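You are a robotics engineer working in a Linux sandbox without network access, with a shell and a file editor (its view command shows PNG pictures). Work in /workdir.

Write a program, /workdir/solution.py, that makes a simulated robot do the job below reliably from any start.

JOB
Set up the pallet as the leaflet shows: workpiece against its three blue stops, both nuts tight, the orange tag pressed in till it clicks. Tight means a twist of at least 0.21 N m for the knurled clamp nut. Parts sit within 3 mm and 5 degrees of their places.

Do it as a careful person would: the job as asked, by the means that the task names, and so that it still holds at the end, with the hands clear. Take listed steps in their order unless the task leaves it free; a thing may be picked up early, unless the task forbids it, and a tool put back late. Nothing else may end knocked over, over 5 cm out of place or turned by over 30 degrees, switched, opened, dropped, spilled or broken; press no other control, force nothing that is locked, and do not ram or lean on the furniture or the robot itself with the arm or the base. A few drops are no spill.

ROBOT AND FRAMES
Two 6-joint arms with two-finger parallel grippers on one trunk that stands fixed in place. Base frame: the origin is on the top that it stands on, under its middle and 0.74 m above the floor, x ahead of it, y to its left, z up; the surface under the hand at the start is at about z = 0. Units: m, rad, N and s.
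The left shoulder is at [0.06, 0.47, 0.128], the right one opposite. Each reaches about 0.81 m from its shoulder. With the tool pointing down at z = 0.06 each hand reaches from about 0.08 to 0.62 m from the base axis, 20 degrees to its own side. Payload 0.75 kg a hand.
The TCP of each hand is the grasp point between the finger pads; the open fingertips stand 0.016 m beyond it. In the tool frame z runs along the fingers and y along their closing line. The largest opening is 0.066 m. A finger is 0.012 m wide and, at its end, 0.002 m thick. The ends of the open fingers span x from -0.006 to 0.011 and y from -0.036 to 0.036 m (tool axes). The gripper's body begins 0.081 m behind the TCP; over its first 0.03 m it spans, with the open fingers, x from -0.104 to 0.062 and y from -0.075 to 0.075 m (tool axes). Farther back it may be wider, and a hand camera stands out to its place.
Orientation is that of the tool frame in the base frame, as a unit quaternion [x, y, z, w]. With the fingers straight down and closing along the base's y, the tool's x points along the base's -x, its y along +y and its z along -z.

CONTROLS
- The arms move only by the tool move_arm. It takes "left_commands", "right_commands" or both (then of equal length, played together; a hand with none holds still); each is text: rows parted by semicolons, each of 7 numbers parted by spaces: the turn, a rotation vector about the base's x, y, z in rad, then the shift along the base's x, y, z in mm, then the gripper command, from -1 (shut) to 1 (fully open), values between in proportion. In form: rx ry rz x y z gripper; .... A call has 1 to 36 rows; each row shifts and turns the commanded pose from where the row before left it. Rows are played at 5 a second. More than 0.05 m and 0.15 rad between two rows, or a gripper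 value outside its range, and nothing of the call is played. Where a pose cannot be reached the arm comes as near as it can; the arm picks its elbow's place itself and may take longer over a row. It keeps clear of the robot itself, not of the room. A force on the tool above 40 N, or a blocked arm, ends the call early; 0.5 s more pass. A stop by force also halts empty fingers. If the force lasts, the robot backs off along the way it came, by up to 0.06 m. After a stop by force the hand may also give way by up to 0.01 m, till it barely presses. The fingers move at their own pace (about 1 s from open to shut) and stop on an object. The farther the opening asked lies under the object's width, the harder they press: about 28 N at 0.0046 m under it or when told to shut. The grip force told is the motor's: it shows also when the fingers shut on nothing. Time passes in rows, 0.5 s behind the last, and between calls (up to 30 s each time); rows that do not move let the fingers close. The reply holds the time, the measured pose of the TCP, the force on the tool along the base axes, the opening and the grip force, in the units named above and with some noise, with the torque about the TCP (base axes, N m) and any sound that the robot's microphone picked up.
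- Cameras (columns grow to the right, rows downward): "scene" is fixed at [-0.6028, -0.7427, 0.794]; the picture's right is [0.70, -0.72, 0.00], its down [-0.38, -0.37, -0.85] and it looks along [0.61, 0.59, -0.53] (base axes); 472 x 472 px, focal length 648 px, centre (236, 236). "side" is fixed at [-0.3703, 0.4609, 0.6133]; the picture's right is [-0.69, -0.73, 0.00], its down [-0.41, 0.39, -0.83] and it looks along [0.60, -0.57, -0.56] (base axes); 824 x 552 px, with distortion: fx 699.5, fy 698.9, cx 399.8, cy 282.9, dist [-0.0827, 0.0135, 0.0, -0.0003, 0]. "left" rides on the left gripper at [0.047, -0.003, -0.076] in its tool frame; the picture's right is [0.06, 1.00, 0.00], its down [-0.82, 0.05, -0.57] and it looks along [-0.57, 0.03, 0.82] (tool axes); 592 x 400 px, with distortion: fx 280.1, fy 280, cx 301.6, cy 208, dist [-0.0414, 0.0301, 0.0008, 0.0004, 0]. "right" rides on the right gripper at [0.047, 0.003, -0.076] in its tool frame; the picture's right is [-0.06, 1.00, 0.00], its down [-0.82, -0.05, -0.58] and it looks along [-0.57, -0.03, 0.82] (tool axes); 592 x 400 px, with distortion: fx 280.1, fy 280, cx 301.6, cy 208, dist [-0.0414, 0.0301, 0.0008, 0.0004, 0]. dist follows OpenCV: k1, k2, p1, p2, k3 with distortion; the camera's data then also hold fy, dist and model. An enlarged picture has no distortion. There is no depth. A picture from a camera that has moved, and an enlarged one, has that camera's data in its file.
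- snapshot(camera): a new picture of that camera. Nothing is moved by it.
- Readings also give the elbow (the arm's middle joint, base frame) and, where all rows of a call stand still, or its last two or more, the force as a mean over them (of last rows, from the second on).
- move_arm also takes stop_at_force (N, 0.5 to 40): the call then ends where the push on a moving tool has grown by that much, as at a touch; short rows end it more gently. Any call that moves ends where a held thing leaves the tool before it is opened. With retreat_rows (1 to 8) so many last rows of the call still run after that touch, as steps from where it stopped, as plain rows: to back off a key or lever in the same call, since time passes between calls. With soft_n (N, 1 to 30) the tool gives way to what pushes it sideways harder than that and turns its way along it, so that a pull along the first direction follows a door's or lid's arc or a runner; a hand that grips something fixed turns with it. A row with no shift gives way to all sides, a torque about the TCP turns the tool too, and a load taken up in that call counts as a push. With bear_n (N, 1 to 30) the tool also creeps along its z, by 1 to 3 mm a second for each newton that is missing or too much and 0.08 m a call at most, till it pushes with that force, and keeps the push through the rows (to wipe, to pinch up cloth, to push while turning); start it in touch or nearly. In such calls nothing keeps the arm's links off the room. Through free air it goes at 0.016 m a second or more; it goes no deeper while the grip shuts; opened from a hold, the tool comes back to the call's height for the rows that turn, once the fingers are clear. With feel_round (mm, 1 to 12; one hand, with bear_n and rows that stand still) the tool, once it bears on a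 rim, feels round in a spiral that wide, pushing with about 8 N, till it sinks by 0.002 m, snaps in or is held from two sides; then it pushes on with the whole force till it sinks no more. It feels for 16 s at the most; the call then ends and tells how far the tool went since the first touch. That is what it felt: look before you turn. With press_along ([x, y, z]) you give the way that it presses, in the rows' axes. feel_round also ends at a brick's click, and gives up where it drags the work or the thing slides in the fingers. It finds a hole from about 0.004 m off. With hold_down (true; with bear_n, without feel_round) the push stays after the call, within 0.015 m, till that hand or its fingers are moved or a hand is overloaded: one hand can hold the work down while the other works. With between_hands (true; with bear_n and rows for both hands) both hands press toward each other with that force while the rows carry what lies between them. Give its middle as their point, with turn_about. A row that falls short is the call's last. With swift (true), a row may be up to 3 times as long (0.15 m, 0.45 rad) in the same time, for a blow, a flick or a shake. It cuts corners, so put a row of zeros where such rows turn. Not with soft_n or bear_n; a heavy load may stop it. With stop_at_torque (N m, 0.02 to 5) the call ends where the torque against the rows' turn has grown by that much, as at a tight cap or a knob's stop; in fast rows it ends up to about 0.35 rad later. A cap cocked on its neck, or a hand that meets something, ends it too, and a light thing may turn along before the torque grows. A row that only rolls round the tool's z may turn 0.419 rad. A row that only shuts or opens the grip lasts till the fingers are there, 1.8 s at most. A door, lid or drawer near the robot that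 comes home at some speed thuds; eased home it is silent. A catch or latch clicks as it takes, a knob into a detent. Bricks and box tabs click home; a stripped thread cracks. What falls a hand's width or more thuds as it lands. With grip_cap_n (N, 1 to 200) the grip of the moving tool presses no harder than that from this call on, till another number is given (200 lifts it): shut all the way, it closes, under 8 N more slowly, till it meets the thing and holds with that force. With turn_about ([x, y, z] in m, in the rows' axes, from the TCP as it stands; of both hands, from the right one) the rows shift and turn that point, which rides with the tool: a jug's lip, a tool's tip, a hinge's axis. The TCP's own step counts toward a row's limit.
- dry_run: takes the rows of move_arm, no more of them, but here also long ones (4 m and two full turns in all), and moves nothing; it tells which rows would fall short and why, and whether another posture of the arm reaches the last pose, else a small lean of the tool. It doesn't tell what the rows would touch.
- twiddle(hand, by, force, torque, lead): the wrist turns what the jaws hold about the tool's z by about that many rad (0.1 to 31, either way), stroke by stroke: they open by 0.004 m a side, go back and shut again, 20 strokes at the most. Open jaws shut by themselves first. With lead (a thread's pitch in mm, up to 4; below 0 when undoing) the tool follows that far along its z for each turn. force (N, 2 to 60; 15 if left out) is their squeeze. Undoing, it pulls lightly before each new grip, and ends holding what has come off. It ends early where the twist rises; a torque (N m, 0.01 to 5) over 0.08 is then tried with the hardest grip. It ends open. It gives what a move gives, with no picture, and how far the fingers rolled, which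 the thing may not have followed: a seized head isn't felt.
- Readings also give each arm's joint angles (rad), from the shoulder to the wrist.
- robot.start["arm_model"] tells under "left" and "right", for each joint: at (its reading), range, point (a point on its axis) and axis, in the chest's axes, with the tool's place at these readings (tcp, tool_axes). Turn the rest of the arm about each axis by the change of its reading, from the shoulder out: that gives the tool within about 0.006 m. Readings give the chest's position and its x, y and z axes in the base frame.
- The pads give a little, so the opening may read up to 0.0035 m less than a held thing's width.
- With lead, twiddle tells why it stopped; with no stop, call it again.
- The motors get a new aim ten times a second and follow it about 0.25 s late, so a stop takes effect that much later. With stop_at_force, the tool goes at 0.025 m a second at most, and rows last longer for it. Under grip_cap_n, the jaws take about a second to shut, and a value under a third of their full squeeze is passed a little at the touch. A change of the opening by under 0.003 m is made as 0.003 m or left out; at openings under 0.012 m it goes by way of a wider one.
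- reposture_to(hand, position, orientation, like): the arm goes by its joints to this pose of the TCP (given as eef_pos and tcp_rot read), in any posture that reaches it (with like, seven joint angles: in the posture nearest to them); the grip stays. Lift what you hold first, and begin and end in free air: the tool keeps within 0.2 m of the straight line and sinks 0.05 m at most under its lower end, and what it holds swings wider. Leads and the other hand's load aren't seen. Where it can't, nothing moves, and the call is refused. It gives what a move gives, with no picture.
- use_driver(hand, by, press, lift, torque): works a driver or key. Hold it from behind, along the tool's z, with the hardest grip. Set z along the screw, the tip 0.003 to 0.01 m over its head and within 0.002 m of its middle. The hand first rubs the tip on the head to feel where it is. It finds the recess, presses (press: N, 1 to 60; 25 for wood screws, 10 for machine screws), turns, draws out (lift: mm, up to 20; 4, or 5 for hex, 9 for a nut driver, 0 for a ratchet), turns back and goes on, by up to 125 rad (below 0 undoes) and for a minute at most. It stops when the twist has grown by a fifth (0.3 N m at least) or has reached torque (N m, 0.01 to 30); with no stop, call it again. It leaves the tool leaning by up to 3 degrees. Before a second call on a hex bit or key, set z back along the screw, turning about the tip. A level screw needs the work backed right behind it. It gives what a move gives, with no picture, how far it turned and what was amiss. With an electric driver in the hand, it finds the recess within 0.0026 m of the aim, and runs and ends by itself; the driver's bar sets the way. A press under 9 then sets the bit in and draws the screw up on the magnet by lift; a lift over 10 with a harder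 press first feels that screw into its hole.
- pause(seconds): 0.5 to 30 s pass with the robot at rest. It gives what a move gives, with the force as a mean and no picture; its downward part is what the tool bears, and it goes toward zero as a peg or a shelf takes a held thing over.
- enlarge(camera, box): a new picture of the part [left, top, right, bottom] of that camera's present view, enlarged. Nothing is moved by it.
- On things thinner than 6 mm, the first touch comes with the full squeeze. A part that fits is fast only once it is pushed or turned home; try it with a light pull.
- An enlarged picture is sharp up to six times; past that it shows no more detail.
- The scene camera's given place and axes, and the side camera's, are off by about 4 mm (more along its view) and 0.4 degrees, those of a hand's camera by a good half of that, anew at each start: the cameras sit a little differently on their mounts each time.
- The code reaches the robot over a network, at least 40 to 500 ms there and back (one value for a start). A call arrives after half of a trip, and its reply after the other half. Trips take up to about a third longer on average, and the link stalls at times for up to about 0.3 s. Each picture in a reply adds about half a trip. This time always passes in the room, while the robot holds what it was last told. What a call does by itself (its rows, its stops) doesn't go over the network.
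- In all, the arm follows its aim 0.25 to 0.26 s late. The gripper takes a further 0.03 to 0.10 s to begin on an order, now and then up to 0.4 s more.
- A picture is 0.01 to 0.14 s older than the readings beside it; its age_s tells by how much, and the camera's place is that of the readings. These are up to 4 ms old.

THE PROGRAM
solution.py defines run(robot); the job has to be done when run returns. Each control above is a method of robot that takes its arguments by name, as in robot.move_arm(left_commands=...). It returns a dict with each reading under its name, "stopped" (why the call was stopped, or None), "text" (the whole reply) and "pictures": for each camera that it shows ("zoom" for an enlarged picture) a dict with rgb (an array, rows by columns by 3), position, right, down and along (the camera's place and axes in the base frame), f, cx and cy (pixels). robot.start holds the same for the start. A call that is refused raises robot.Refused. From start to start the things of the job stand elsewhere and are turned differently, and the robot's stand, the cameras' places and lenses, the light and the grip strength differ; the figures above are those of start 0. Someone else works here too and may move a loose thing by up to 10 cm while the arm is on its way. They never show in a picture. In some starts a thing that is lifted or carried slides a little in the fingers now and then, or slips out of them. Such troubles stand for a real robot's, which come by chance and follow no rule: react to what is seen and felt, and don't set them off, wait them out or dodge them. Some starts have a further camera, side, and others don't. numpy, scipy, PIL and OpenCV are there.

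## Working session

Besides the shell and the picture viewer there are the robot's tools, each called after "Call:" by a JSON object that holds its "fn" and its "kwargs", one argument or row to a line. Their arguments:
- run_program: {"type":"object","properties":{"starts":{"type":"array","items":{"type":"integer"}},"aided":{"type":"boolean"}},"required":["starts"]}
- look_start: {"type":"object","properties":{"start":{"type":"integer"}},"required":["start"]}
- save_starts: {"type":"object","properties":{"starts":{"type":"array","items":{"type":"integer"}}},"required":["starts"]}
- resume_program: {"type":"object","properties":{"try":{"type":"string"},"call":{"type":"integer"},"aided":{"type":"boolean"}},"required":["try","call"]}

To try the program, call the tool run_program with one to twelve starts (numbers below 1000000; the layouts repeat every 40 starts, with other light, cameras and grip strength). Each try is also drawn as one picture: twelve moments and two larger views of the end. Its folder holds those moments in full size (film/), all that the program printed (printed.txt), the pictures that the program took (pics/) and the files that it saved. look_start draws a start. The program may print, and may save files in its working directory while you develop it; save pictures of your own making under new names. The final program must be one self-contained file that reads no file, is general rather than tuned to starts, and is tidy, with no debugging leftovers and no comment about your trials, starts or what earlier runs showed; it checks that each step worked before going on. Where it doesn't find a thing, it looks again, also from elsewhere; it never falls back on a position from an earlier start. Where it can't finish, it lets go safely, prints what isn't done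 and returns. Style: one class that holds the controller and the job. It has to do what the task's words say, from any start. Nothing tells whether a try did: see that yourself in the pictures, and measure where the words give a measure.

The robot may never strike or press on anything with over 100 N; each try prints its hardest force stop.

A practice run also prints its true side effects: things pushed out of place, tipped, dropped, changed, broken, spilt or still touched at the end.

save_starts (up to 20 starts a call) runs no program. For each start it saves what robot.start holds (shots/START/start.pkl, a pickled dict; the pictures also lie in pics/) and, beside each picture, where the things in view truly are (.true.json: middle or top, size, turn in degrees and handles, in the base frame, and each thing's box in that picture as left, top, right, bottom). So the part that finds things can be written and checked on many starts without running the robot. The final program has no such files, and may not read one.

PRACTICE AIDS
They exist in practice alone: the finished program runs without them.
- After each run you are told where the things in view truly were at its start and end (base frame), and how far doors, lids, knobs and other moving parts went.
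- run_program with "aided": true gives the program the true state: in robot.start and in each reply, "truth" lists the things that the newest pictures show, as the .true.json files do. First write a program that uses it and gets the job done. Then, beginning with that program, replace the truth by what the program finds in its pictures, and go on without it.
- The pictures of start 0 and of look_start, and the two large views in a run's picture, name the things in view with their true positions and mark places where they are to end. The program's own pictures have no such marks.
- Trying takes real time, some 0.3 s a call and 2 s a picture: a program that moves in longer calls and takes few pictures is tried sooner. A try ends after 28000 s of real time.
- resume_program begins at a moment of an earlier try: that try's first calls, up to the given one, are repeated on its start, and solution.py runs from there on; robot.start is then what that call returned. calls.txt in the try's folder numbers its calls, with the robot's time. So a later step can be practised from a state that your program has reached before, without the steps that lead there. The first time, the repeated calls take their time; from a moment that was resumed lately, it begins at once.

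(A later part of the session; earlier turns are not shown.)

```bash
cd /workdir; cat src/m4_sight.py src/m5_room.py src/m6_find.py
```

```text
# ---------------------------------------------------------------- seeing

TABLE_TINT = np.array([76.0, 100.0, 90.0])
HUES = {TABLE: (178, 230, 0.11), GREEN: (195, 250, 0.46), BLUE: (100, 165, 0.25),
        RED: (338, 380, 0.22), CREAM: (260, 320, 0.065), ORANGE: (302, 338, 0.36),
        BROWN: (255, 302, 0.27)}  # from and to in degrees, and the least saturation


def evidence_table():
    """How much a pixel of each colour (columns) speaks for a surface of each colour (rows)."""
    table = np.full((12, 12), -0.5)
    table[:, [TABLE, CREAM]] = -1
    np.fill_diagonal(table, 1)
    table[:, HIDDEN] = table[OTHER] = 0
    table[[BLACK, METAL, DIM, DIM], [DIM, DIM, BLACK, METAL]] = 0.5, 0.4, 1, -0.3
    table[[METAL, ORANGE, GREEN], [CREAM, RED, BLACK]] = -0.7, 0, -0.2
    return table


EVIDENCE = evidence_table()


def table_colour(rgb):
    """The colour that the bench has in this picture, or None if little of it shows."""
    red, green, blue = np.moveaxis(cv2.blur(rgb, (5, 5))[::3, ::3].astype(float), -1, 0)
    bench = (green > 1.1 * red) & (green < 1.6 * red) & (green > 45) & (green > 0.92 * blue)
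    return np.median(np.c_[red[bench], green[bench], blue[bench]], axis=0) \
        if bench.mean() > 0.02 else None


def colour_labels(rgb):
    level = np.log(np.maximum(rgb, 0) + 12)
    warm, cool, light = level[..., 0] - level[..., 1], level[..., 2] - level[..., 1], level.max(2)
    hue, saturation = (np.degrees(np.arctan2(cool, warm)) - 30) % 360 + 30, np.hypot(warm, cool)
    labels = np.where(light < 4.45, DIM, METAL).astype(np.uint8)
    for colour, (start, end, least) in HUES.items():
        labels[(hue >= start) & (hue < end) & (saturation > least)] = colour
    labels[(light < 4.05) & (saturation < 0.2) & ((labels != TABLE) | (light < 3.8))] = BLACK
    return labels


def camera_of(picture):
    axes = Rotation.from_matrix(np.array([picture[k] for k in ("right", "down", "along")]).T)
    return pose(axes.as_matrix(), np.array(picture["position"]) * 1000)


def view_of(picture, cast):
    """The picture without distortion and colour cast, with its camera and colour labels."""
    rgb, centre = picture["rgb"].astype(np.float32), np.array([picture["cx"], picture["cy"]]) - 0.5
    if any(picture.get("dist", ())):
        lens, plain = (np.array([[picture["f"], 0, centre[0]], [0, fy, centre[1]], [0, 0, 1]])
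                       for fy in (picture["fy"], picture["f"]))
        maps = cv2.initUndistortRectifyMap(lens, np.array(picture["dist"], float), None, plain,
                                           rgb.shape[1::-1], cv2.CV_32FC1)
        rgb = cv2.remap(rgb, *maps, cv2.INTER_CUBIC, borderMode=cv2.BORDER_REPLICATE)
    rgb = cv2.GaussianBlur(rgb / np.float32(cast), (0, 0), 0.7)
    bench = table_colour(rgb)
    rgb *= 1.0 if bench is None else np.clip(TABLE_TINT[1] / bench[1], 0.8, 1.4)
    return Record(pose=camera_of(picture), rgb=rgb, labels=colour_labels(rgb), focal=picture["f"],
                  centre=centre)


def project(view, points):
    """Pixels and depths of points."""
    local = (points - view.pose[:3, 3]) @ view.pose[:3, :3]
    depth = np.maximum(local[..., 2], 1.0)
    return local[..., :2] / depth[..., None] * view.focal + view.centre, depth


def framed(view, pixels, border=0):
    height, width = view.labels.shape
    return ((pixels[..., 0] >= border) & (pixels[..., 0] < width - 1 - border)
            & (pixels[..., 1] >= border) & (pixels[..., 1] < height - 1 - border))


def labels_at(view, labels, points):
    pixels, _ = project(view, points)
    inside = framed(view, pixels)
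    index = (pixels * inside[..., None] + 0.5).astype(int)
    return np.where(inside, labels[index[..., 1], index[..., 0]], HIDDEN)


def covered(view, frame, pieces, margin):
    """The pixels that the pieces cover, and those within a margin, given as an angle."""
    mask = np.zeros(view.labels.shape, np.uint8)
    for item in pieces:
        pixels, depth = project(view, carry(frame, item.rough))
        if depth.max() > 1:
            hull = cv2.convexHull(np.clip(pixels, -2e4, 2e4).round().astype(np.int32))
            cv2.fillConvexPoly(mask, hull, 1)
            cv2.polylines(mask, [hull], True, 1, round(2 * margin * view.focal))
    return mask > 0


def hidden(eye, points, things):
    result, rays = np.zeros(len(points), bool), unit(points - eye)
    for thing in things:
        toward = carry(thing.pose, thing.model.centre) - eye
        if np.any(toward @ toward - (rays @ toward) ** 2 < thing.model.radius ** 2):
            back = inverse(thing.pose)
            result |= shadowed(thing.model.pieces, carry(back, eye), carry(back, points))
    return result


def match(model, frames, views, labels):
    """For each pose, how many square mm of colour agree with the pictures, less those that
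    don't, and how many are in sight at all."""
    points, spots = carry(frames, model.spots.points), model.spots
    score, seen = np.zeros((2, len(frames)))
    for view, picture in zip(views, labels):
        toward = np.einsum("kij,ki->kj", frames[:, :3, :3], view.pose[:3, 3] - frames[:, :3, 3])
        areas = spots.shown[np.argmax(toward @ SIGHT_LINES.T, axis=1)]
        areas = areas * np.where(spots.colours == model.colour, 1.0, 0.4)
        found = labels_at(view, picture, points)
        score += np.sum(areas * EVIDENCE[spots.colours, found], axis=1)
        seen += np.sum(areas * (found != HIDDEN), axis=1)
    return score, seen


def seek(model, guesses, spread, views, labels, rounds=7, crowd=160):
    """The pose near one of the guesses whose colours match best, by ever finer random tries."""
    dice = np.random.default_rng(0)
    best = np.reshape(guesses, (-1, 4, 4))
    for level in range(rounds):
        parents = best[np.arange(max(crowd, 12 * len(best))) % len(best)]
        tries = np.concatenate([best, nudged(parents, dice.normal(size=(len(parents), 6))
                                             * spread * 0.68 ** level)])
        score = match(model, tries, views, labels)[0]
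        best = tries[np.argsort(-score)[:12]]
    return best[0]


def outline(view, thing, others):
    """The points of the thing's outline that the camera can see."""
    edges, eye = thing.model.edges, view.pose[:3, 3]
    toward = carry(inverse(thing.pose), eye) - edges.points
    index = np.nonzero((np.sum(edges.first * toward, axis=1) > 0)
                       != (np.sum(edges.second * toward, axis=1) > 0))[0]
    points = carry(thing.pose, edges.points[index])
    keep = framed(view, project(view, points)[0], 4)
    keep &= labels_at(view, view.labels, points) != HIDDEN
    keep[keep] = ~hidden(eye, points[keep], others)
    index, points, axes = index[keep], points[keep], thing.pose[:3, :3]
    tangents, rays = edges.tangents[index] @ axes.T, unit(points - eye)
    across = np.cross(tangents, rays)
    across *= np.sign(np.sum(across * (edges.outward[index] @ axes.T), axis=1))[:, None]
    pixels, depth = project(view, points)
    flat = across @ view.pose[:3, :2]
    return Record(points=points, pixels=pixels, normals=unit(flat), colours=edges.colours[index],
                  slopes=across * (view.focal / depth / (norm(flat, axis=1) + 1e-9))[:, None],
                  weights=edges.weights[index] * norm(across, axis=1) * view.focal / depth)


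def edge_offsets(view, line, reach):
    """How far out along its normal each outline point finds an edge, and how sure that is."""
    steps = np.arange(-2 * reach - 5, 2 * reach + 6) / 2
    where = (line.pixels[:, None] + line.normals[:, None] * steps[:, None]).astype(np.float32)
    profile = cv2.remap(view.rgb, where, None, cv2.INTER_LINEAR, borderMode=cv2.BORDER_REPLICATE)
    labels = cv2.remap(view.labels, where, None, cv2.INTER_NEAREST, borderValue=HIDDEN)
    alike = np.maximum(EVIDENCE[line.colours[:, None], labels], 0)
    contrast = norm(profile[:, 3:] - profile[:, :-3], axis=2)
    contrast = (contrast[:, 2:-2][:, 1:] + contrast[:, 2:-2][:, :-1]) / 2
    before, peak, after = contrast[:, :-2], contrast[:, 1:-1], contrast[:, 2:]
    merit = (np.sqrt(peak) * (peak >= np.maximum(before, after)) * (0.4 + alike[:, 1:-9])
             * (1.6 - alike[:, 9:-1]) * np.exp(-(steps[5:-5] / reach) ** 2))
    best = np.arange(len(merit)), merit.argmax(axis=1)
    before, peak, after = before[best], peak[best], after[best]
    fine = np.clip((after - before) / (4 * peak - 2 * before - 2 * after + 1e-6), -0.5, 0.5)
    return steps[5:-5][best[1]] + fine / 2, np.clip((peak - 5) / 20, 0, 1) * (merit[best] > 0)


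def stiffness(spread, frame=np.eye(4)):
    """The information matrix for a pose known to the given spreads about and along its axes."""
    axes = np.kron(np.eye(2), frame[:3, :3])
    return axes @ np.diag(1 / np.asarray(spread, float) ** 2) @ axes.T


def fit(views, things, loose, others=(), reaches=(6, 4, 2, 2)):
    """Moves the loose cameras and things, each given with the pose expected and how firmly,
    till the outlines of the things lie on edges. Each thing is told its support: the share of
    its outline that found an edge. Returns the information matrix of the result."""
    slots = {id(item): slice(6 * k, 6 * k + 6) for k, (item, _, _) in enumerate(loose)}
    screens = list(things) + list(others)
    for reach in reaches:
        rows, offsets, weights, owners = [], [], [], []
        for view in views:
            for number, thing in enumerate(things):
                line = outline(view, thing, screens)
                if len(line.points):
                    offset, sure = edge_offsets(view, line, reach)
                    row = np.zeros((len(offset), 6 * len(loose)))
                    for item, sign in ((thing, 1), (view, -1)):
                        if id(item) in slots:
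                            lever = line.points - item.pose[:3, 3]
                            row[:, slots[id(item)]] = sign * np.c_[np.cross(lever, line.slopes),
                                                                   line.slopes]
                    rows.append(row)
                    offsets.append(offset)
                    weights.append(np.c_[line.weights, sure])
                    owners.append(np.full(len(offset), number))
        firm, pull = np.zeros((6 * len(loose),) * 2), np.zeros(6 * len(loose))
        for item, expected, matrix in loose:
            firm[slots[id(item)], slots[id(item)]] = matrix
            pull[slots[id(item)]] = matrix @ step_between(item.pose, expected)
        for thing in things:
            thing.support = thing.shown = 0.0
        if not rows:
            return firm
        rows, offsets, weights, owners = map(np.concatenate, (rows, offsets, weights, owners))
        step = np.zeros(len(pull))
        for scale in (reach / 2, reach / 3, reach / 4):
            trust = weights.prod(axis=1) / (1 + ((offsets - rows @ step) / scale) ** 2) ** 2
            information = firm + (rows.T * trust) @ rows
            step = np.linalg.solve(information, pull + rows.T @ (trust * offsets))
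        for item, _, _ in loose:
            item.pose = nudged(item.pose, step[slots[id(item)]])
    good = weights[:, 0] * (weights[:, 1] > 0.2) * (abs(offsets - rows @ step) < 1)
    for number, thing in enumerate(things):
        thing.shown = weights[owners == number, 0].sum()
        thing.support = good[owners == number].sum() / (thing.shown + 1e-6)
    return information


def pallet_in(view, model):
    """The pallet, found anywhere in the view by the pattern of its brass plugs, or None."""
    _, _, boxes, pixels = cv2.connectedComponentsWithStats(np.uint8(view.labels == BROWN))
    rays = np.c_[(pixels - view.centre) / view.focal, np.ones(len(pixels))] @ view.pose[:3, :3].T
    depth = (PALLET_TOP - view.pose[2, 3]) / np.minimum(rays[:, 2], -0.01)
    size = boxes[:, 2:4].max(axis=1) * depth / view.focal
    keep = (size > 5) & (size < 16) & (boxes[:, 4] > 0.5 * boxes[:, 2] * boxes[:, 3])
    pixels, spots = pixels[keep], (view.pose[:3, 3] + rays * depth[:, None])[keep] @ [1, 1j, 0]
    plugs = model.plugs @ [1, 1j, 0]
    if len(spots) < 6:
        return None
    i, j, a, b = grid(*[np.arange(n) for n in (len(spots), len(spots), len(plugs), len(plugs))]).T
    span = abs(plugs[b] - plugs[a])
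    scale = (spots[j] - spots[i]) / (plugs[b] - plugs[a] + 1e-6)
    fair = np.nonzero((i < j) & (abs(abs(scale) - 1) < 0.15) & (span > 55) & (span < 130))[0][:6000]
    laid = spots[i[fair], None] + scale[fair, None] * (plugs - plugs[a[fair], None])
    misses = abs(laid[:, None] - spots[:, None])
    lens = np.array([[view.focal, 0, view.centre[0]], [0, view.focal, view.centre[1]], [0, 0, 1]])
    for miss in misses[np.argsort(np.minimum(misses.min(axis=2), 10).sum(axis=1))[:40:8]]:
        near = miss.min(axis=1) < 7
        chosen = model.plugs[miss.argmin(axis=1)[near]]
        if len(np.unique(chosen, axis=0)) >= 6:
            solved, rotation, position = cv2.solvePnP(chosen, pixels[near], lens, None,
                                                      flags=cv2.SOLVEPNP_IPPE)
            if not solved or not np.isfinite(rotation).all():
                continue
            found = Record(model=model, pose=view.pose @ shift(position[:, 0]) @ turn(rotation[:, 0]))
            if found.pose[2, 2] > np.cos(15 * DEG) and abs(found.pose[2, 3] - PALLET_TOP) < 40:
                fit([view], [found], [(found, found.pose, stiffness([0.05] * 3 + [20] * 3))])
                if found.support > 0.72 and found.shown > 600:
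                    return found
    return None


# ---------------------------------------------------------------- keeping clear

FULL_GAP = 66
SIDE_WALL, BACK_WALL = 530.0, 540.0
LINK_RADII = np.array([35, 30, 68] + [40] * 7)
JOINT_LIMITS = np.array([[0.0, -1.0, 0.68, -2.4, 0.35, -2.9], [2.9, 1.15, 2.75, 2.4, 2.1, 2.9]])


@lru_cache(maxsize=None)
def hand_shape(gap):
    """The gripper in its tool frame; the first four pieces are the fingers."""
    fingers = []
    for side in (-1, 1):
        blade = [(x, side * (gap / 2 + y), FINGERTIP[2] - s) for s in (0, 60)
                 for x in (-1.6 - 0.43 * s, 8.7 + 0.17 * s) for y in (0.093 * s, 1.7 + 0.44 * s)]
        fingers += [piece(OTHER, blade),
                    box(OTHER, (-32, 27), side * (gap / 2 + np.array([5, 28])), (-75, -42))]
    return shape("hand", fingers + [
        box(OTHER, (-35, 35), (-76, 76), (-102, -75)), box(OTHER, (35, 62), (-16, 16), (-100, -70)),
        box(OTHER, (-108, -35), (-22, 22), (-140, -86)),
        box(OTHER, (-38, 38), (-38, 38), (-200, -102))], spacing=0)


def robot_body():
    """The trunk with its leaning mast, and the feet of both arms."""
    mast = np.vstack([at_height(circle(26, centre, 8), z)
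                      for centre, z in (((0, 0), 80), ((-170, 0), 600))])
    feet = [turned(OTHER, [(95, 0), (95, 45), (60, 160)], (60, y)) for y in (-470, 470)]
    return [Record(pose=np.eye(4), model=shape("robot", pieces, spacing=0)) for pieces in (
        [turned(OTHER, [(52, 0), (52, 45), (40, 95)]), piece(OTHER, mast)], feet[:1], feet[1:])]


def leaflet_shape(width=440):
    """The easel, from the middle of its foot, and the strip of bare bench before it."""
    easel = piece(METAL, [(x, y, z) for x, z in ((0, 0), (125, 255), (190, 0))
                          for y in (-width / 2, width / 2)])
    strips = [mark(TABLE, rounded(24, 60, 1, (-14, y)), 0) for y in range(-180, 181, 30)]
    return shape("leaflet", [easel], strips, 10.0, colour=METAL)


def distance_to(pieces, points):
    """A lower bound on how far the points are from the pieces; below zero inside."""
    return np.min([(points @ item.planes[:, :3].T + item.planes[:, 3]).max(axis=-1)
                   for item in pieces], axis=0)


def clearance(model, frames, things, enough=20.0):
    """For each pose of the shape, its least distance from the things, up to what is enough."""
    frames = np.reshape(frames, (-1, 4, 4))
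    least, backs = np.full(len(frames), enough), inverse(frames)
    for thing in things:
        index = np.nonzero((least > 0) & (distance_to(model.pieces, carry(backs, carry(
            thing.pose, thing.model.centre))) < thing.model.radius + least))[0]
        if not len(index):
            continue
        inward = backs[index] @ thing.pose
        outward = inverse(inward)
        for solid, other, there, back in ((model, thing.model, outward, inward),
                                          (thing.model, model, inward, outward)):
            for item in solid.pieces:
                centres = carry(there, item.centre)
                near = distance_to(other.pieces, centres) < item.radius + least[index]
                near &= least[index] > 0
                if near.any():
                    middle = centres[near].mean(axis=0)
                    reach = item.radius + enough + norm(centres[near] - middle, axis=1).max()
                    close = other.points[norm(other.points - middle, axis=1) < reach]
                    if len(close):
                        gaps = distance_to([item], carry(back[near], close)).min(axis=1)
                        least[index[near]] = np.minimum(least[index[near]], gaps)
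    return least


def lowest(model, frames):
    corners = np.vstack([item.rough for item in model.pieces])
    return carry(frames, corners)[..., 2].min(axis=-1)


def link_points(links, joints):
    """Points along the middle of the upper arm and the forearm."""
    upper, fore, _, _ = link_poses(links, joints)
    return np.concatenate([carry(upper, np.array([(0, 0, 150), (20, 0, 300), (60, 0, 300)])),
                           carry(fore, np.outer(np.arange(60, 301, 40), Z))], axis=-2)


def leeway(links, joints, tall):
    """How far the arm is from its limits, the walls and the tall things, roughly in radians."""
    points = link_points(links, joints)
    gaps = [SIDE_WALL - LINK_RADII - points[..., 1], BACK_WALL - LINK_RADII - points[..., 0],
            points[..., 2] - 110]
    gaps += [distance_to(thing.model.pieces, carry(inverse(thing.pose), points)) - 50
             for thing in tall]
    return np.minimum(np.minimum(joints - JOINT_LIMITS[0], JOINT_LIMITS[1] - joints).min(axis=-1),
                      np.min(gaps, axis=(0, -1)) / 150)


# ---------------------------------------------------------------- finding things

BENCH = np.array([[-120, -450], [450, 450]])
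DEBUG = []


def heart(thing):
    return carry(thing.pose, thing.model.heart)


def colour_cloud(colour, views, labels, heights, things=()):
    """Points in free space that some view shows in this colour."""
    dice, points = np.random.default_rng(0), []
    for view, picture in zip(views, labels):
        pixels = np.argwhere(picture == colour)[:, ::-1]
        pixels = pixels[dice.permutation(len(pixels))[:2500]]
        rays = np.c_[(pixels - view.centre) / view.focal, np.ones(len(pixels))] @ view.pose[:3, :3].T
        depth = (dice.uniform(*heights, len(rays)) - view.pose[2, 3]) / np.minimum(rays[:, 2], -1e-3)
        points.append((view.pose[:3, 3] + rays * depth[:, None])[depth < 450])
    points = np.vstack(points)
    points = points[np.all((points[:, :2] > BENCH[0]) & (points[:, :2] < BENCH[1]), axis=1)]
    for thing in things:
        points = points[distance_to(thing.model.pieces, carry(inverse(thing.pose), points)) > 3]
    return points


def votes_for(colour, points, views, labels):
    return sum(EVIDENCE[colour, labels_at(view, picture, points)]
               for view, picture in zip(views, labels))


def views_on(point, views, things, count=7):
    """The numbers of the views that show the point largest."""
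    sizes = [view.focal / norm(point - view.pose[:3, 3])
             * (labels_at(view, view.labels, point) != HIDDEN) for view in views]
    return [k for k in np.argsort(sizes)[::-1]
            if sizes[k] > 0.55 and not hidden(views[k].pose[:3, 3], point[None], things)[0]][:count]


def find_board(model, views, guesses, reach):
    """A tray or the easel, level and near one of the guesses."""
    board = Record(model=model, pose=seek(model, guesses, np.array([0, 0, 0.2, reach, reach, 0]),
                                          views, [view.labels for view in views], 10, 100))
    fit(views, [board], [(board, board.pose, stiffness([1e-4, 1e-4, 0.02, 3, 3, 0.01]))])
    return board


def find_tray(model, side, views):
    labels = [view.labels for view in views]
    points = colour_cloud(CREAM, views, labels, [model.height] * 2)
    points = points[(points[:, 1] * side > 60) & (points[:, 0] < 350)]
    points = points[votes_for(CREAM, points, views, labels) >= 2]
    if len(points) < 100:
        return None
    middle = np.percentile(points, [10, 90], axis=0).mean(axis=0)
    return find_board(model, views, shift(middle) @ about(Z, np.arange(0, 180, 20) * DEG), 15)


def unexplained(view, things):
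    """The view's labels, with the bare metal and paper of the things shown as mere background
    and all else of them as hidden."""
    labels = view.labels.copy()
    for thing in things:
        pieces = thing.model.pieces
        if thing.model.name in ("pallet", "leaflet"):
            labels[covered(view, thing.pose, pieces[:1], 0.006) & (view.labels == METAL)] = TABLE
            pieces = pieces[1:] + [face for face in thing.model.marks if face.colour != TABLE]
        if not thing.model.name.endswith("tray"):
            labels[covered(view, thing.pose, pieces, 0.006)] = HIDDEN
    return labels


def examine(model, guesses, spread, views, labels, others):
    """The part that fits the views best near the guesses: upright, upside down or aslant."""
    spread = np.array(spread)
    first, found = seek(model, guesses, spread, views, labels), []
    upright = swung(first @ shift(model.heart), Z) @ shift(-model.heart)
    cases = [(upright, 0, 0.1), (upright @ model.reverse, 0, 0.1 if model.flat else 0.0)]
    if abs(first[2, 2]) < np.cos(10 * DEG):
        cases += [(first, 1, 0.0), (first @ model.reverse, 1, 0.0)]
    for guess, aslant, bonus in cases:
        free = np.array([aslant, aslant, 1, 1, 1, 1])
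        part = Record(model=model, pose=seek(model, guess, spread * free / 3, views, labels, 4, 100))
        fit(views, [part], [(part, part.pose, stiffness(free * np.repeat([0.1, 2], 3) + 1e-3))],
            others, (5, 3, 2))
        (part.score,), (seen,) = match(model, part.pose[None], views, labels)
        part.agreement = part.score / (seen + 40)
        part.merit = part.support + part.agreement + bonus
        found.append(part)
    return max(found, key=lambda part: part.merit)


def find_parts(models, views, known):
    """Loose parts of the given shapes, each of which is listed as often as it is missing."""
    labels, parts = [unexplained(view, known) for view in views], []
    for colour in (BROWN, BLUE, RED, GREEN, ORANGE, BLACK, METAL):
        missing = [model for model in models if model.colour == colour]
        points = colour_cloud(colour, views, labels, (2, 50), known) if missing else []
        for _ in range(len(missing) + 6):
            if not missing or not len(points):
                break
            votes = votes_for(colour, points, views, labels)
            near = norm(points - points[votes.argmax()], axis=1) < 14
            if votes.max() < 1.5:
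                break
            place, points = points[near & (votes > 0.7 * votes.max())].mean(axis=0), points[~near]
            index, found = views_on(place, views, known), []
            for model in {model.name: model for model in missing if len(index) > 1}.values():
                part = examine(model, shift(place) @ model.rests, [0.2] * 3 + [model.radius / 5] * 3,
                               [views[k] for k in index], [labels[k] for k in index], known + parts)
                DEBUG.append(part)
                part.ok = False
                if part.agreement > 0 and part.support > 0.4 and part.merit > 0.8 and min(
                        lowest(model, part.pose), clearance(model, part.pose, [
                            thing for thing in known + parts if thing.model.name != "pin tray"])) > -5:
                    found.append(part)
            if found:
                parts.append(max(found, key=lambda part: part.score * part.support))
                parts[-1].ok = True
                del missing[[model.name for model in missing].index(parts[-1].model.name)]
                for view, picture in zip(views, labels):
                    picture[covered(view, parts[-1].pose, parts[-1].model.pieces, 0.006)] = HIDDEN
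    return parts
```

```bash
cd /workdir; cat src/m8_job.py src/m9_steps.py
```

```text
# ---------------------------------------------------------------- the controller and the job

PARKED = np.array([0.4, 0.03, 1.25, 0, 1.85, 0])
ZONES = {"left": ((10, 320), (50, 300)), "right": ((10, 320), (-360, -140))}
MIDDLE = ((80, 250), (-130, 50))


class PalletJob:
    """Drives both arms and sets up the pallet."""

    def __init__(self, robot):
        self.robot, self.dice = robot, np.random.default_rng(0)
        self.arms = [Record(name=name, plain=linkage(mirror), links=linkage(mirror), held=None,
                            grip=FULL_GAP, way=np.zeros(6), sightings=[], tints=[],
                            home=forward(linkage(mirror), PARKED))
                     for name, mirror in (("left", -1), ("right", 1))]
        self.read(robot.start)
        for arm in self.arms:
            picture = robot.start["pictures"][arm.name]
            arm.lens = inverse(arm.reading) @ camera_of(picture)
            arm.focal, arm.centre = picture["f"], np.array([picture["cx"], picture["cy"]])
            arm.command = tool_pose(arm.reading[:3, 3] + 8 * Z, 0)
        self.body, self.models = robot_body(), part_shapes()
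        self.leaflet = Record(model=leaflet_shape(600), pose=along(X, 310))
        self.pallet, self.pallet_model, self.trays, self.parts = None, pallet_shape(), [], []

    # ------------------------------------------------------------ moving

    def read(self, reply):
        self.reply = reply
        for arm in self.arms:
            turned_as = forward(arm.plain, np.delete(reply[arm.name + "_joint angles"], 2))
            self.note(arm, pose(turned_as[:3, :3], np.array(reply[arm.name + "_eef_pos"]) * 1000))
            arm.gap = reply[arm.name + "_finger_gap"] * 1000

    @staticmethod
    def note(arm, reading):
        arm.reading, arm.joints = reading, joints_for(arm.plain, reading)
        arm.tool = forward(arm.links, arm.joints)
        if arm.held:
            arm.held.pose = arm.tool @ arm.hold

    def other(self, arm):
        return self.arms[arm is self.arms[0]]

    def tall_things(self):
        return self.body + [self.leaflet]

    def things(self, *but):
        things = self.tall_things() + self.trays + self.parts + [self.pallet] * bool(self.pallet)
        return [thing for thing in things if all(thing is not left_out for left_out in but)]

    @staticmethod
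    def hand(arm):
        return Record(model=hand_shape(round(arm.gap)), pose=arm.tool)

    def free_room(self, arm, tools, gap, things, enough):
        """For each tool pose, how far the hand stays from the things; below 0 if out of reach."""
        hand = hand_shape(round(gap))
        room = np.minimum(lowest(hand, tools), enough)
        room[leeway(arm.links, joints_for(arm.links, tools), self.tall_things()) < 0] = -1
        fair = room > 0
        room[fair] = np.minimum(room[fair], clearance(hand, tools[fair], things, enough))
        return room

    def send(self, arm, commands, **options):
        """Plays one row for each commanded pose."""
        rows = []
        for command in commands:
            step = step_between(arm.command, command)
            step /= max(1, norm(step[:3]) / 0.149, norm(step[3:]) / 49)
            arm.command = nudged(arm.command, step)
            rows.append(" ".join(f"{value:.6f}" for value in (*step, arm.grip / 33 - 1)))
        for first in range(0, len(rows), 36):
            self.read(self.robot.move_arm(**{arm.name + "_commands": ";".join(
                rows[first:first + 36])}, **options))
            if self.reply["stopped"]:
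                arm.command = aim_for(arm.plain, arm.joints)
                raise RuntimeError(f"the {arm.name} arm stopped: {self.reply['stopped']}")

    def play(self, arm, path, pace=1.0, trust=1.0):
        """Takes the arm along a path of joint angles, allowing for its sag and friction. In free
        air, where it ends tells how far off its command is."""
        steps = step_between(forward(arm.plain, path[:-1]), forward(arm.plain, path[1:]))
        marks = np.r_[0, np.cumsum(np.maximum(norm(steps[:, :3], axis=1) / 0.13,
                                              norm(steps[:, 3:], axis=1) / 42))] / pace
        shares = [1.0] if marks[-1] < 0.25 else [0.5] + [1] * int(marks[-1]) + [0.5, 0.15]
        commands, turned_at = [], arm.joints
        for mark_now in np.cumsum(shares) / np.sum(shares) * marks[-1]:
            joints = np.array([np.interp(mark_now, marks, column) for column in path.T])
            moved = abs(joints - turned_at) > 0.0012
            arm.way = np.where(moved, np.sign(joints - turned_at), arm.way)
            turned_at = np.where(moved, joints, turned_at)
            commands.append(aim_for(arm.plain, joints, arm.way))
        # A last small spin makes the controller take up even the finest step.
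        self.send(arm, commands[:-1] + [commands[-1] @ about(Z, 0.025), commands[-1]])
        error = step_between(arm.command, aim_for(arm.plain, arm.joints, arm.way))
        if trust and (norm(error[:3]) > 0.2 or norm(error[3:]) > 30):
            raise RuntimeError(f"the {arm.name} arm fell short")
        arm.command = nudged(arm.command, error * trust)

    def glide(self, arm, goal, pace=0.5, trust=0.8):
        """A short straight move."""
        self.play(arm, joints_for(arm.links, straight(arm.tool, goal, 6)), pace, trust)

    def route(self, arm, goal):
        """A path of joint angles to the goal that keeps clear of all things, or None."""
        hand = hand_shape(round(max(arm.gap, arm.grip)))
        things = self.things(arm.held) + [self.hand(self.other(arm))]
        for attempt, height in enumerate([0, 110, 150, 200] + [0, 110, 150] * 12):
            first, last = (raised(end, max(height - end[2, 3], 0)) for end in (arm.tool, goal))
            start, end = joints_for(arm.links, np.array([first, last]))
            detour = self.dice.normal((0, 0, -0.25, 0, 0.1, 0), 0.15) * (attempt > 3)
            shares = np.linspace(0, 1, 30)[:, None]
            path = np.vstack([joints_for(arm.links, straight(arm.tool, first, 5)),
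                              start + (end - start) * shares + detour * np.sin(np.pi * shares),
                              joints_for(arm.links, straight(last, goal, 5))])
            ease, tools = leeway(arm.links, path, self.tall_things()), forward(arm.links, path)
            if ease.min() > min(ease[0], ease[-1], 0) - 0.01:
                floor = 0 if self.parts else 90
                room = np.minimum(clearance(hand, tools, things), lowest(hand, tools) - floor)
                if arm.held:
                    room = np.minimum(room, clearance(arm.held.model, tools @ arm.hold, things))
                ends = [norm(tools[:, :3, 3] - tools[k, :3, 3], axis=1) / 5 + room[k] for k in (0, -1)]
                if np.all(room > np.minimum(np.minimum(*ends), 18 - attempt / 5) - 3):
                    return path
        return None

    def travel(self, arm, goal):
        path = self.route(arm, goal)
        if path is None:
            raise RuntimeError(f"no clear way for the {arm.name} arm")
        self.play(arm, path)

    def park(self, arm):
        if norm(step_between(arm.tool, arm.home) * np.repeat([100, 1], 3)) > 30:
            self.travel(arm, arm.home)

    # ------------------------------------------------------------ looking

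    def look(self, arm, points=None):
        """A view from the hand's camera, enlarged round the points if any are given."""
        if points is None:
            picture = self.robot.snapshot(camera=arm.name)["pictures"][arm.name]
            bench = table_colour(picture["rgb"])
            arm.tints += [] if bench is None else [bench / bench[1]]
        else:
            pixels, depth = project(self.outlook(arm, arm.tool), points)
            size = np.array([592, 400])
            half = size / 2 * np.clip(max(*np.ptp(pixels, axis=0) / size * 1.3, 45 / depth.mean()),
                                      0.2, 1)
            middle = np.clip((pixels.min(axis=0) + pixels.max(axis=0)) / 2, half, size - half)
            picture = self.robot.enlarge(camera=arm.name, box=[
                int(edge) for edge in np.r_[middle - half, middle + half]])["pictures"]["zoom"]
        view = view_of(picture, np.median(arm.tints or [TABLE_TINT / 100], 0) / TABLE_TINT * 100)
        self.note(arm, view.pose @ inverse(arm.lens))
        view.arm, view.joints, view.pose = arm, arm.joints, self.outlook(arm, arm.tool).pose
        view.labels[covered(view, arm.tool, hand_shape(round(arm.gap)).pieces[:4], 0.012)] = HIDDEN
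        return view

    @staticmethod
    def outlook(arm, tool):
        """What the hand's camera would have before it with the tool at this pose."""
        return Record(pose=tool @ arm.links.mount @ arm.lens, focal=arm.focal, centre=arm.centre)

    def viewpoints(self, arm, targets, count, distance=240):
        """Tool poses from which the targets are seen well and from many sides, in a short round."""
        yaw, slant, far = self.dice.uniform((-np.pi, 15 * DEG, 0.85), (np.pi, 45 * DEG, 1.2),
                                            (700, 3)).T
        sight = np.c_[np.sin(slant) * np.cos(yaw), np.sin(slant) * np.sin(yaw), -np.cos(slant)]
        eyes = targets[self.dice.integers(len(targets), size=700)] - sight * far[:, None] * distance
        tools = tool_pose(eyes, yaw, 18 * DEG - slant) @ shift(-arm.lens[:3, 3])
        tools = tools[lowest(hand_shape(FULL_GAP), tools) > (70 if self.parts else 115)]
        tools = tools[leeway(arm.links, joints_for(arm.links, tools), self.tall_things()) > 0.1]
        tools = tools[self.free_room(arm, tools, FULL_GAP, self.things(), 35.0) > 30]
        cameras = self.outlook(arm, tools).pose
        local = carry(inverse(cameras), targets)
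        across, down = np.moveaxis(local[..., :2] / np.maximum(local[..., 2:], 1), -1, 0)
        worth = ((abs(across) < 0.95) & (down > -0.66) & (down < np.where(abs(across) < 0.2, 0.2, -0.26))
                 ) * np.minimum(1, distance * 1.1 / norm(local, axis=-1)) ** 2
        rays, wanted, chosen = unit(targets - cameras[:, None, :3, 3]), worth.copy(), []
        for _ in range(min(count, len(tools))):
            best = np.argmax(wanted.sum(axis=1))
            alike = np.exp(-(angle_between(rays, rays[best]) / 0.6) ** 2)
            wanted *= 1 - worth[best] * (0.4 + 0.6 * alike)
            wanted[best] = 0
            chosen.append(tools[best])
        return sorted(chosen, key=lambda tool: -np.copysign(1, arm.joints[5])
                      * joints_for(arm.links, tool)[5])

    def tour(self, arm, targets, count, distance=240):
        """Views of the targets from many sides."""
        self.park(self.other(arm))
        views, arm.grip = [], FULL_GAP
        for tool in self.viewpoints(arm, targets, count, distance):
            path = self.route(arm, tool)
            if path is not None:
                self.play(arm, path)
                views.append(self.look(arm))
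        return views

    def sight_pallet(self, view):
        """Notes where the camera truly was, if the view shows the pallet."""
        found = pallet_in(view, self.pallet_model)
        if found:
            self.pallet = self.pallet or Record(model=found.model,
                                                pose=levelled(found.pose, PALLET_TOP))
            true = Record(**{**vars(view), "pose": self.pallet.pose @ inverse(found.pose) @ view.pose})
            firmness = fit([true], [self.pallet], [(true, true.pose, stiffness([0.05] * 3 + [20] * 3))],
                           reaches=(2,))
            doubt = 3 * np.linalg.inv(firmness) + np.diag(np.repeat([0.0005, 0.3], 3) ** 2)
            view.arm.sightings.append((view.joints, true.pose,
                                       np.linalg.cholesky(np.linalg.inv(doubt)).T))

    def recalibrate(self, views, loose=False):
        move = calibrate(self.arms, loose)
        self.pallet.pose = move @ self.pallet.pose
        for arm in self.arms:
            arm.sightings = [(joints, move @ camera, weights)
                             for joints, camera, weights in arm.sightings]
            self.note(arm, arm.reading)
        for view in views:
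            view.pose = self.outlook(view.arm, forward(view.arm.links, view.joints)).pose

    def survey(self):
        """Finds the pallet, learns from it how the arms are off, and finds all else."""
        views = []
        for arm in self.arms:
            views += self.tour(arm, patch(MIDDLE), 5) + self.tour(arm, patch(ZONES[arm.name]), 7)
        for view in views:
            self.sight_pallet(view)
        self.recalibrate(views, loose=True)
        self.trays = [find_tray(model, side, views) for model, side in zip(tray_shapes(), (1, -1))]
        self.parts = find_parts([self.models[name] for name, _ in STEPS], views, self.things())
        self.views = views

    # ------------------------------------------------------------ choosing grasps

    def rate(self, arm, tools, widths, part):
        """What each tool pose costs for its lean and its lack of room; infinite if it can't be."""
        tilt, cost = angle_between(tools[:, :3, 2], -Z), np.full(len(tools), np.inf)
        for width in np.unique(widths):
            index = np.nonzero((widths == width) & (tilt < 52 * DEG)
                               & (abs(tools[:, 2, 1]) < 0.35))[0]
            room = self.free_room(arm, tools[index], min(width + 8, FULL_GAP), self.things(part), 12.0)
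            index, room = index[room > 1], room[room > 1]
            ease = np.min([leeway(arm.links, joints_for(arm.links, raised(tools[index], height)),
                                  self.tall_things()) for height in (0, 45)], axis=0)
            cost[index] = np.where(ease < 0, np.inf, 0.06 / (abs(ease) + 0.02) + 5 / room + (
                tilt[index] / (25 * DEG)) ** 2 + 10 * abs(tools[index, 2, 1]))
        return cost

    def placing_costs(self, arm, part, place):
        """For each grasp, what it costs to put the part in its place with it."""
        grasps = part.model.grasps
        least = np.full(len(grasps.kinds), np.inf)
        np.minimum.at(least, grasps.kinds, self.rate(arm, place @ grasps.poses, grasps.widths, part))
        return least[grasps.kinds] + grasps.costs

    def choose_grasp(self, part, place):
        grasps, options = part.model.grasps, []
        for arm in self.arms:
            cost = (self.rate(arm, part.pose @ grasps.poses, grasps.widths, part)
                    + self.placing_costs(arm, part, place))
            options.append((cost.min(), arm, cost.argmin()))
        cost, arm, index = min(options, key=lambda option: option[0])
        if np.isinf(cost):
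            raise RuntimeError(f"no way to take the {part.model.name}")
        return arm, grasps.poses[index], grasps.widths[index]

    # ------------------------------------------------------------ taking and placing

    def set_grip(self, arm, gap):
        arm.grip = gap
        self.send(arm, [arm.command])

    def opening(self, arm, tool, width, part):
        """An opening that shares the room round the part between both sides of the fingers."""
        room = self.free_room(arm, tool[None], min(width + 8, FULL_GAP), self.things(part), 12.0)[0]
        return min(width + 8 + np.clip(2 * room - 4, 0, 8), FULL_GAP)

    def refit(self, arm, part, spread):
        """Corrects the part's pose by a close look, and tells how well it fits the picture."""
        view = self.look(arm, carry(part.pose, part.model.points))
        expected = part.pose
        fit([view], [part], [(part, expected, spread + stiffness([1e-3] * 3 + [99] * 3))],
            self.things(part), (16, 8, 4))
        fit([view], [part], [(part, expected, spread)], self.things(part), (3, 2, 2))
        return part.support

    def take(self, arm, part, grasp, width):
        self.park(self.other(arm))
        arm.grip = self.opening(arm, part.pose @ grasp, width, part)
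        self.travel(arm, backed(part.pose @ grasp, 45))
        tilt = 1e-3 if abs(part.pose[2, 2]) > 0.99 else 0.05
        for back in (20, 0):
            spread = stiffness([tilt, tilt, 0.05 if part.model.flat else 1e-3, 3, 3, 1], part.pose)
            if self.refit(arm, part, spread) < 0.4:
                raise RuntimeError(f"the {part.model.name} is not where it was")
            self.glide(arm, backed(part.pose @ grasp, back))
        for _ in range(3):
            if norm(step_between(arm.tool, part.pose @ grasp)[3:]) > 1.5:
                self.glide(arm, part.pose @ grasp)
        self.set_grip(arm, 0)
        if not width - 5 < arm.gap < width + 2:
            raise RuntimeError(f"the {part.model.name} is not in the grip")
        arm.held, arm.hold, arm.width = part, inverse(arm.tool) @ part.pose, width
        arm.hold[1, 3] -= carry(inverse(arm.tool) @ part.pose @ grasp, FINGERTIP)[1]
        self.glide(arm, raised(arm.tool, 35), trust=0)
        self.check_hold(arm)

    def check_hold(self, arm):
        part = arm.held
        part.pose = arm.tool @ arm.hold
        spread = stiffness([0.01, 0.02, 0.01, 2, 1.5, 2], arm.tool)
        if not part.model.flat:
            spread += stiffness([9, 9, 1e-3, 99, 99, 99], part.pose)
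        if self.refit(arm, part, spread) < 0.4:
            raise RuntimeError(f"the {part.model.name} has slipped")
        arm.hold = inverse(arm.tool) @ part.pose

    def pallet_as_seen(self, arm):
        """The pallet's pose as this arm's camera has it from here."""
        view, seen = self.look(arm), Record(model=self.pallet.model, pose=self.pallet.pose)
        fit([view], [seen], [(seen, seen.pose, stiffness([0.01] * 3 + [3] * 3))],
            self.things(self.pallet), (8, 4, 2, 2))
        if seen.support < 0.35:
            raise RuntimeError("the pallet is not where it was")
        return seen.pose

    def bring(self, arm, place, heights):
        """Lowers the held part over its place, in the pallet's frame, looking at each height."""
        model = arm.held.model
        places = place @ about(Z, np.arange(0, 360, 360 if model.flat else 10) * DEG)
        tools = self.pallet.pose @ places @ inverse(arm.hold)
        place = places[np.argmin(self.rate(arm, tools, np.full(len(tools), arm.width), arm.held))]
        self.travel(arm, raised(self.pallet.pose @ place @ inverse(arm.hold), heights[0]))
        self.check_hold(arm)
        for height in heights[1:]:
            goal = self.pallet_as_seen(arm) @ place @ inverse(arm.hold)
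            0 and print(" off", (arm.held.pose[:3, 3] - (goal @ arm.hold)[:3, 3]).round(1), "tilt",
                  (angle_between(arm.held.pose[:3, 2], Z) / DEG).round(1))
            self.glide(arm, raised(goal, height))
        goal = self.pallet_as_seen(arm) @ place @ inverse(arm.hold)
        print(" off", (arm.held.pose[:3, 3] - (goal @ arm.hold)[:3, 3]).round(1))
        return goal

    def feel(self, arm, force, **options):
        """Bears straight down with the force."""
        self.read(self.robot.move_arm(**{arm.name + "_commands": ";".join(
            [f"0 0 0 0 0 0 {arm.grip / 33 - 1:.4f}"] * 5)}, bear_n=force, press_along=[0, 0, -1],
            **options))
        arm.command = aim_for(arm.plain, arm.joints)

    def sink(self, arm, height):
        """Goes straight down to the height, and tells how far above it the tool stays."""
        self.glide(arm, raised(arm.tool, height - arm.tool[2, 3]), pace=0.1, trust=0)
        return arm.tool[2, 3] - height

    def enter(self, arm, height):
        """Gets the held part into a hole, or onto a pin, whose rim it meets at this tool height."""
        short = self.sink(arm, height - 6)
        print(" short", short.round(1), self.reply[arm.name + "_ft_force"])
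        if short > 3:
            self.feel(arm, 8, feel_round=4)
            print(" felt", (arm.tool[2, 3] - height).round(1), extra(self.reply))

    def let_go(self, arm):
        part, arm.held = arm.held, None
        self.set_grip(arm, self.opening(arm, arm.tool, arm.width, part))
        self.glide(arm, backed(arm.tool, 35), trust=0)
```

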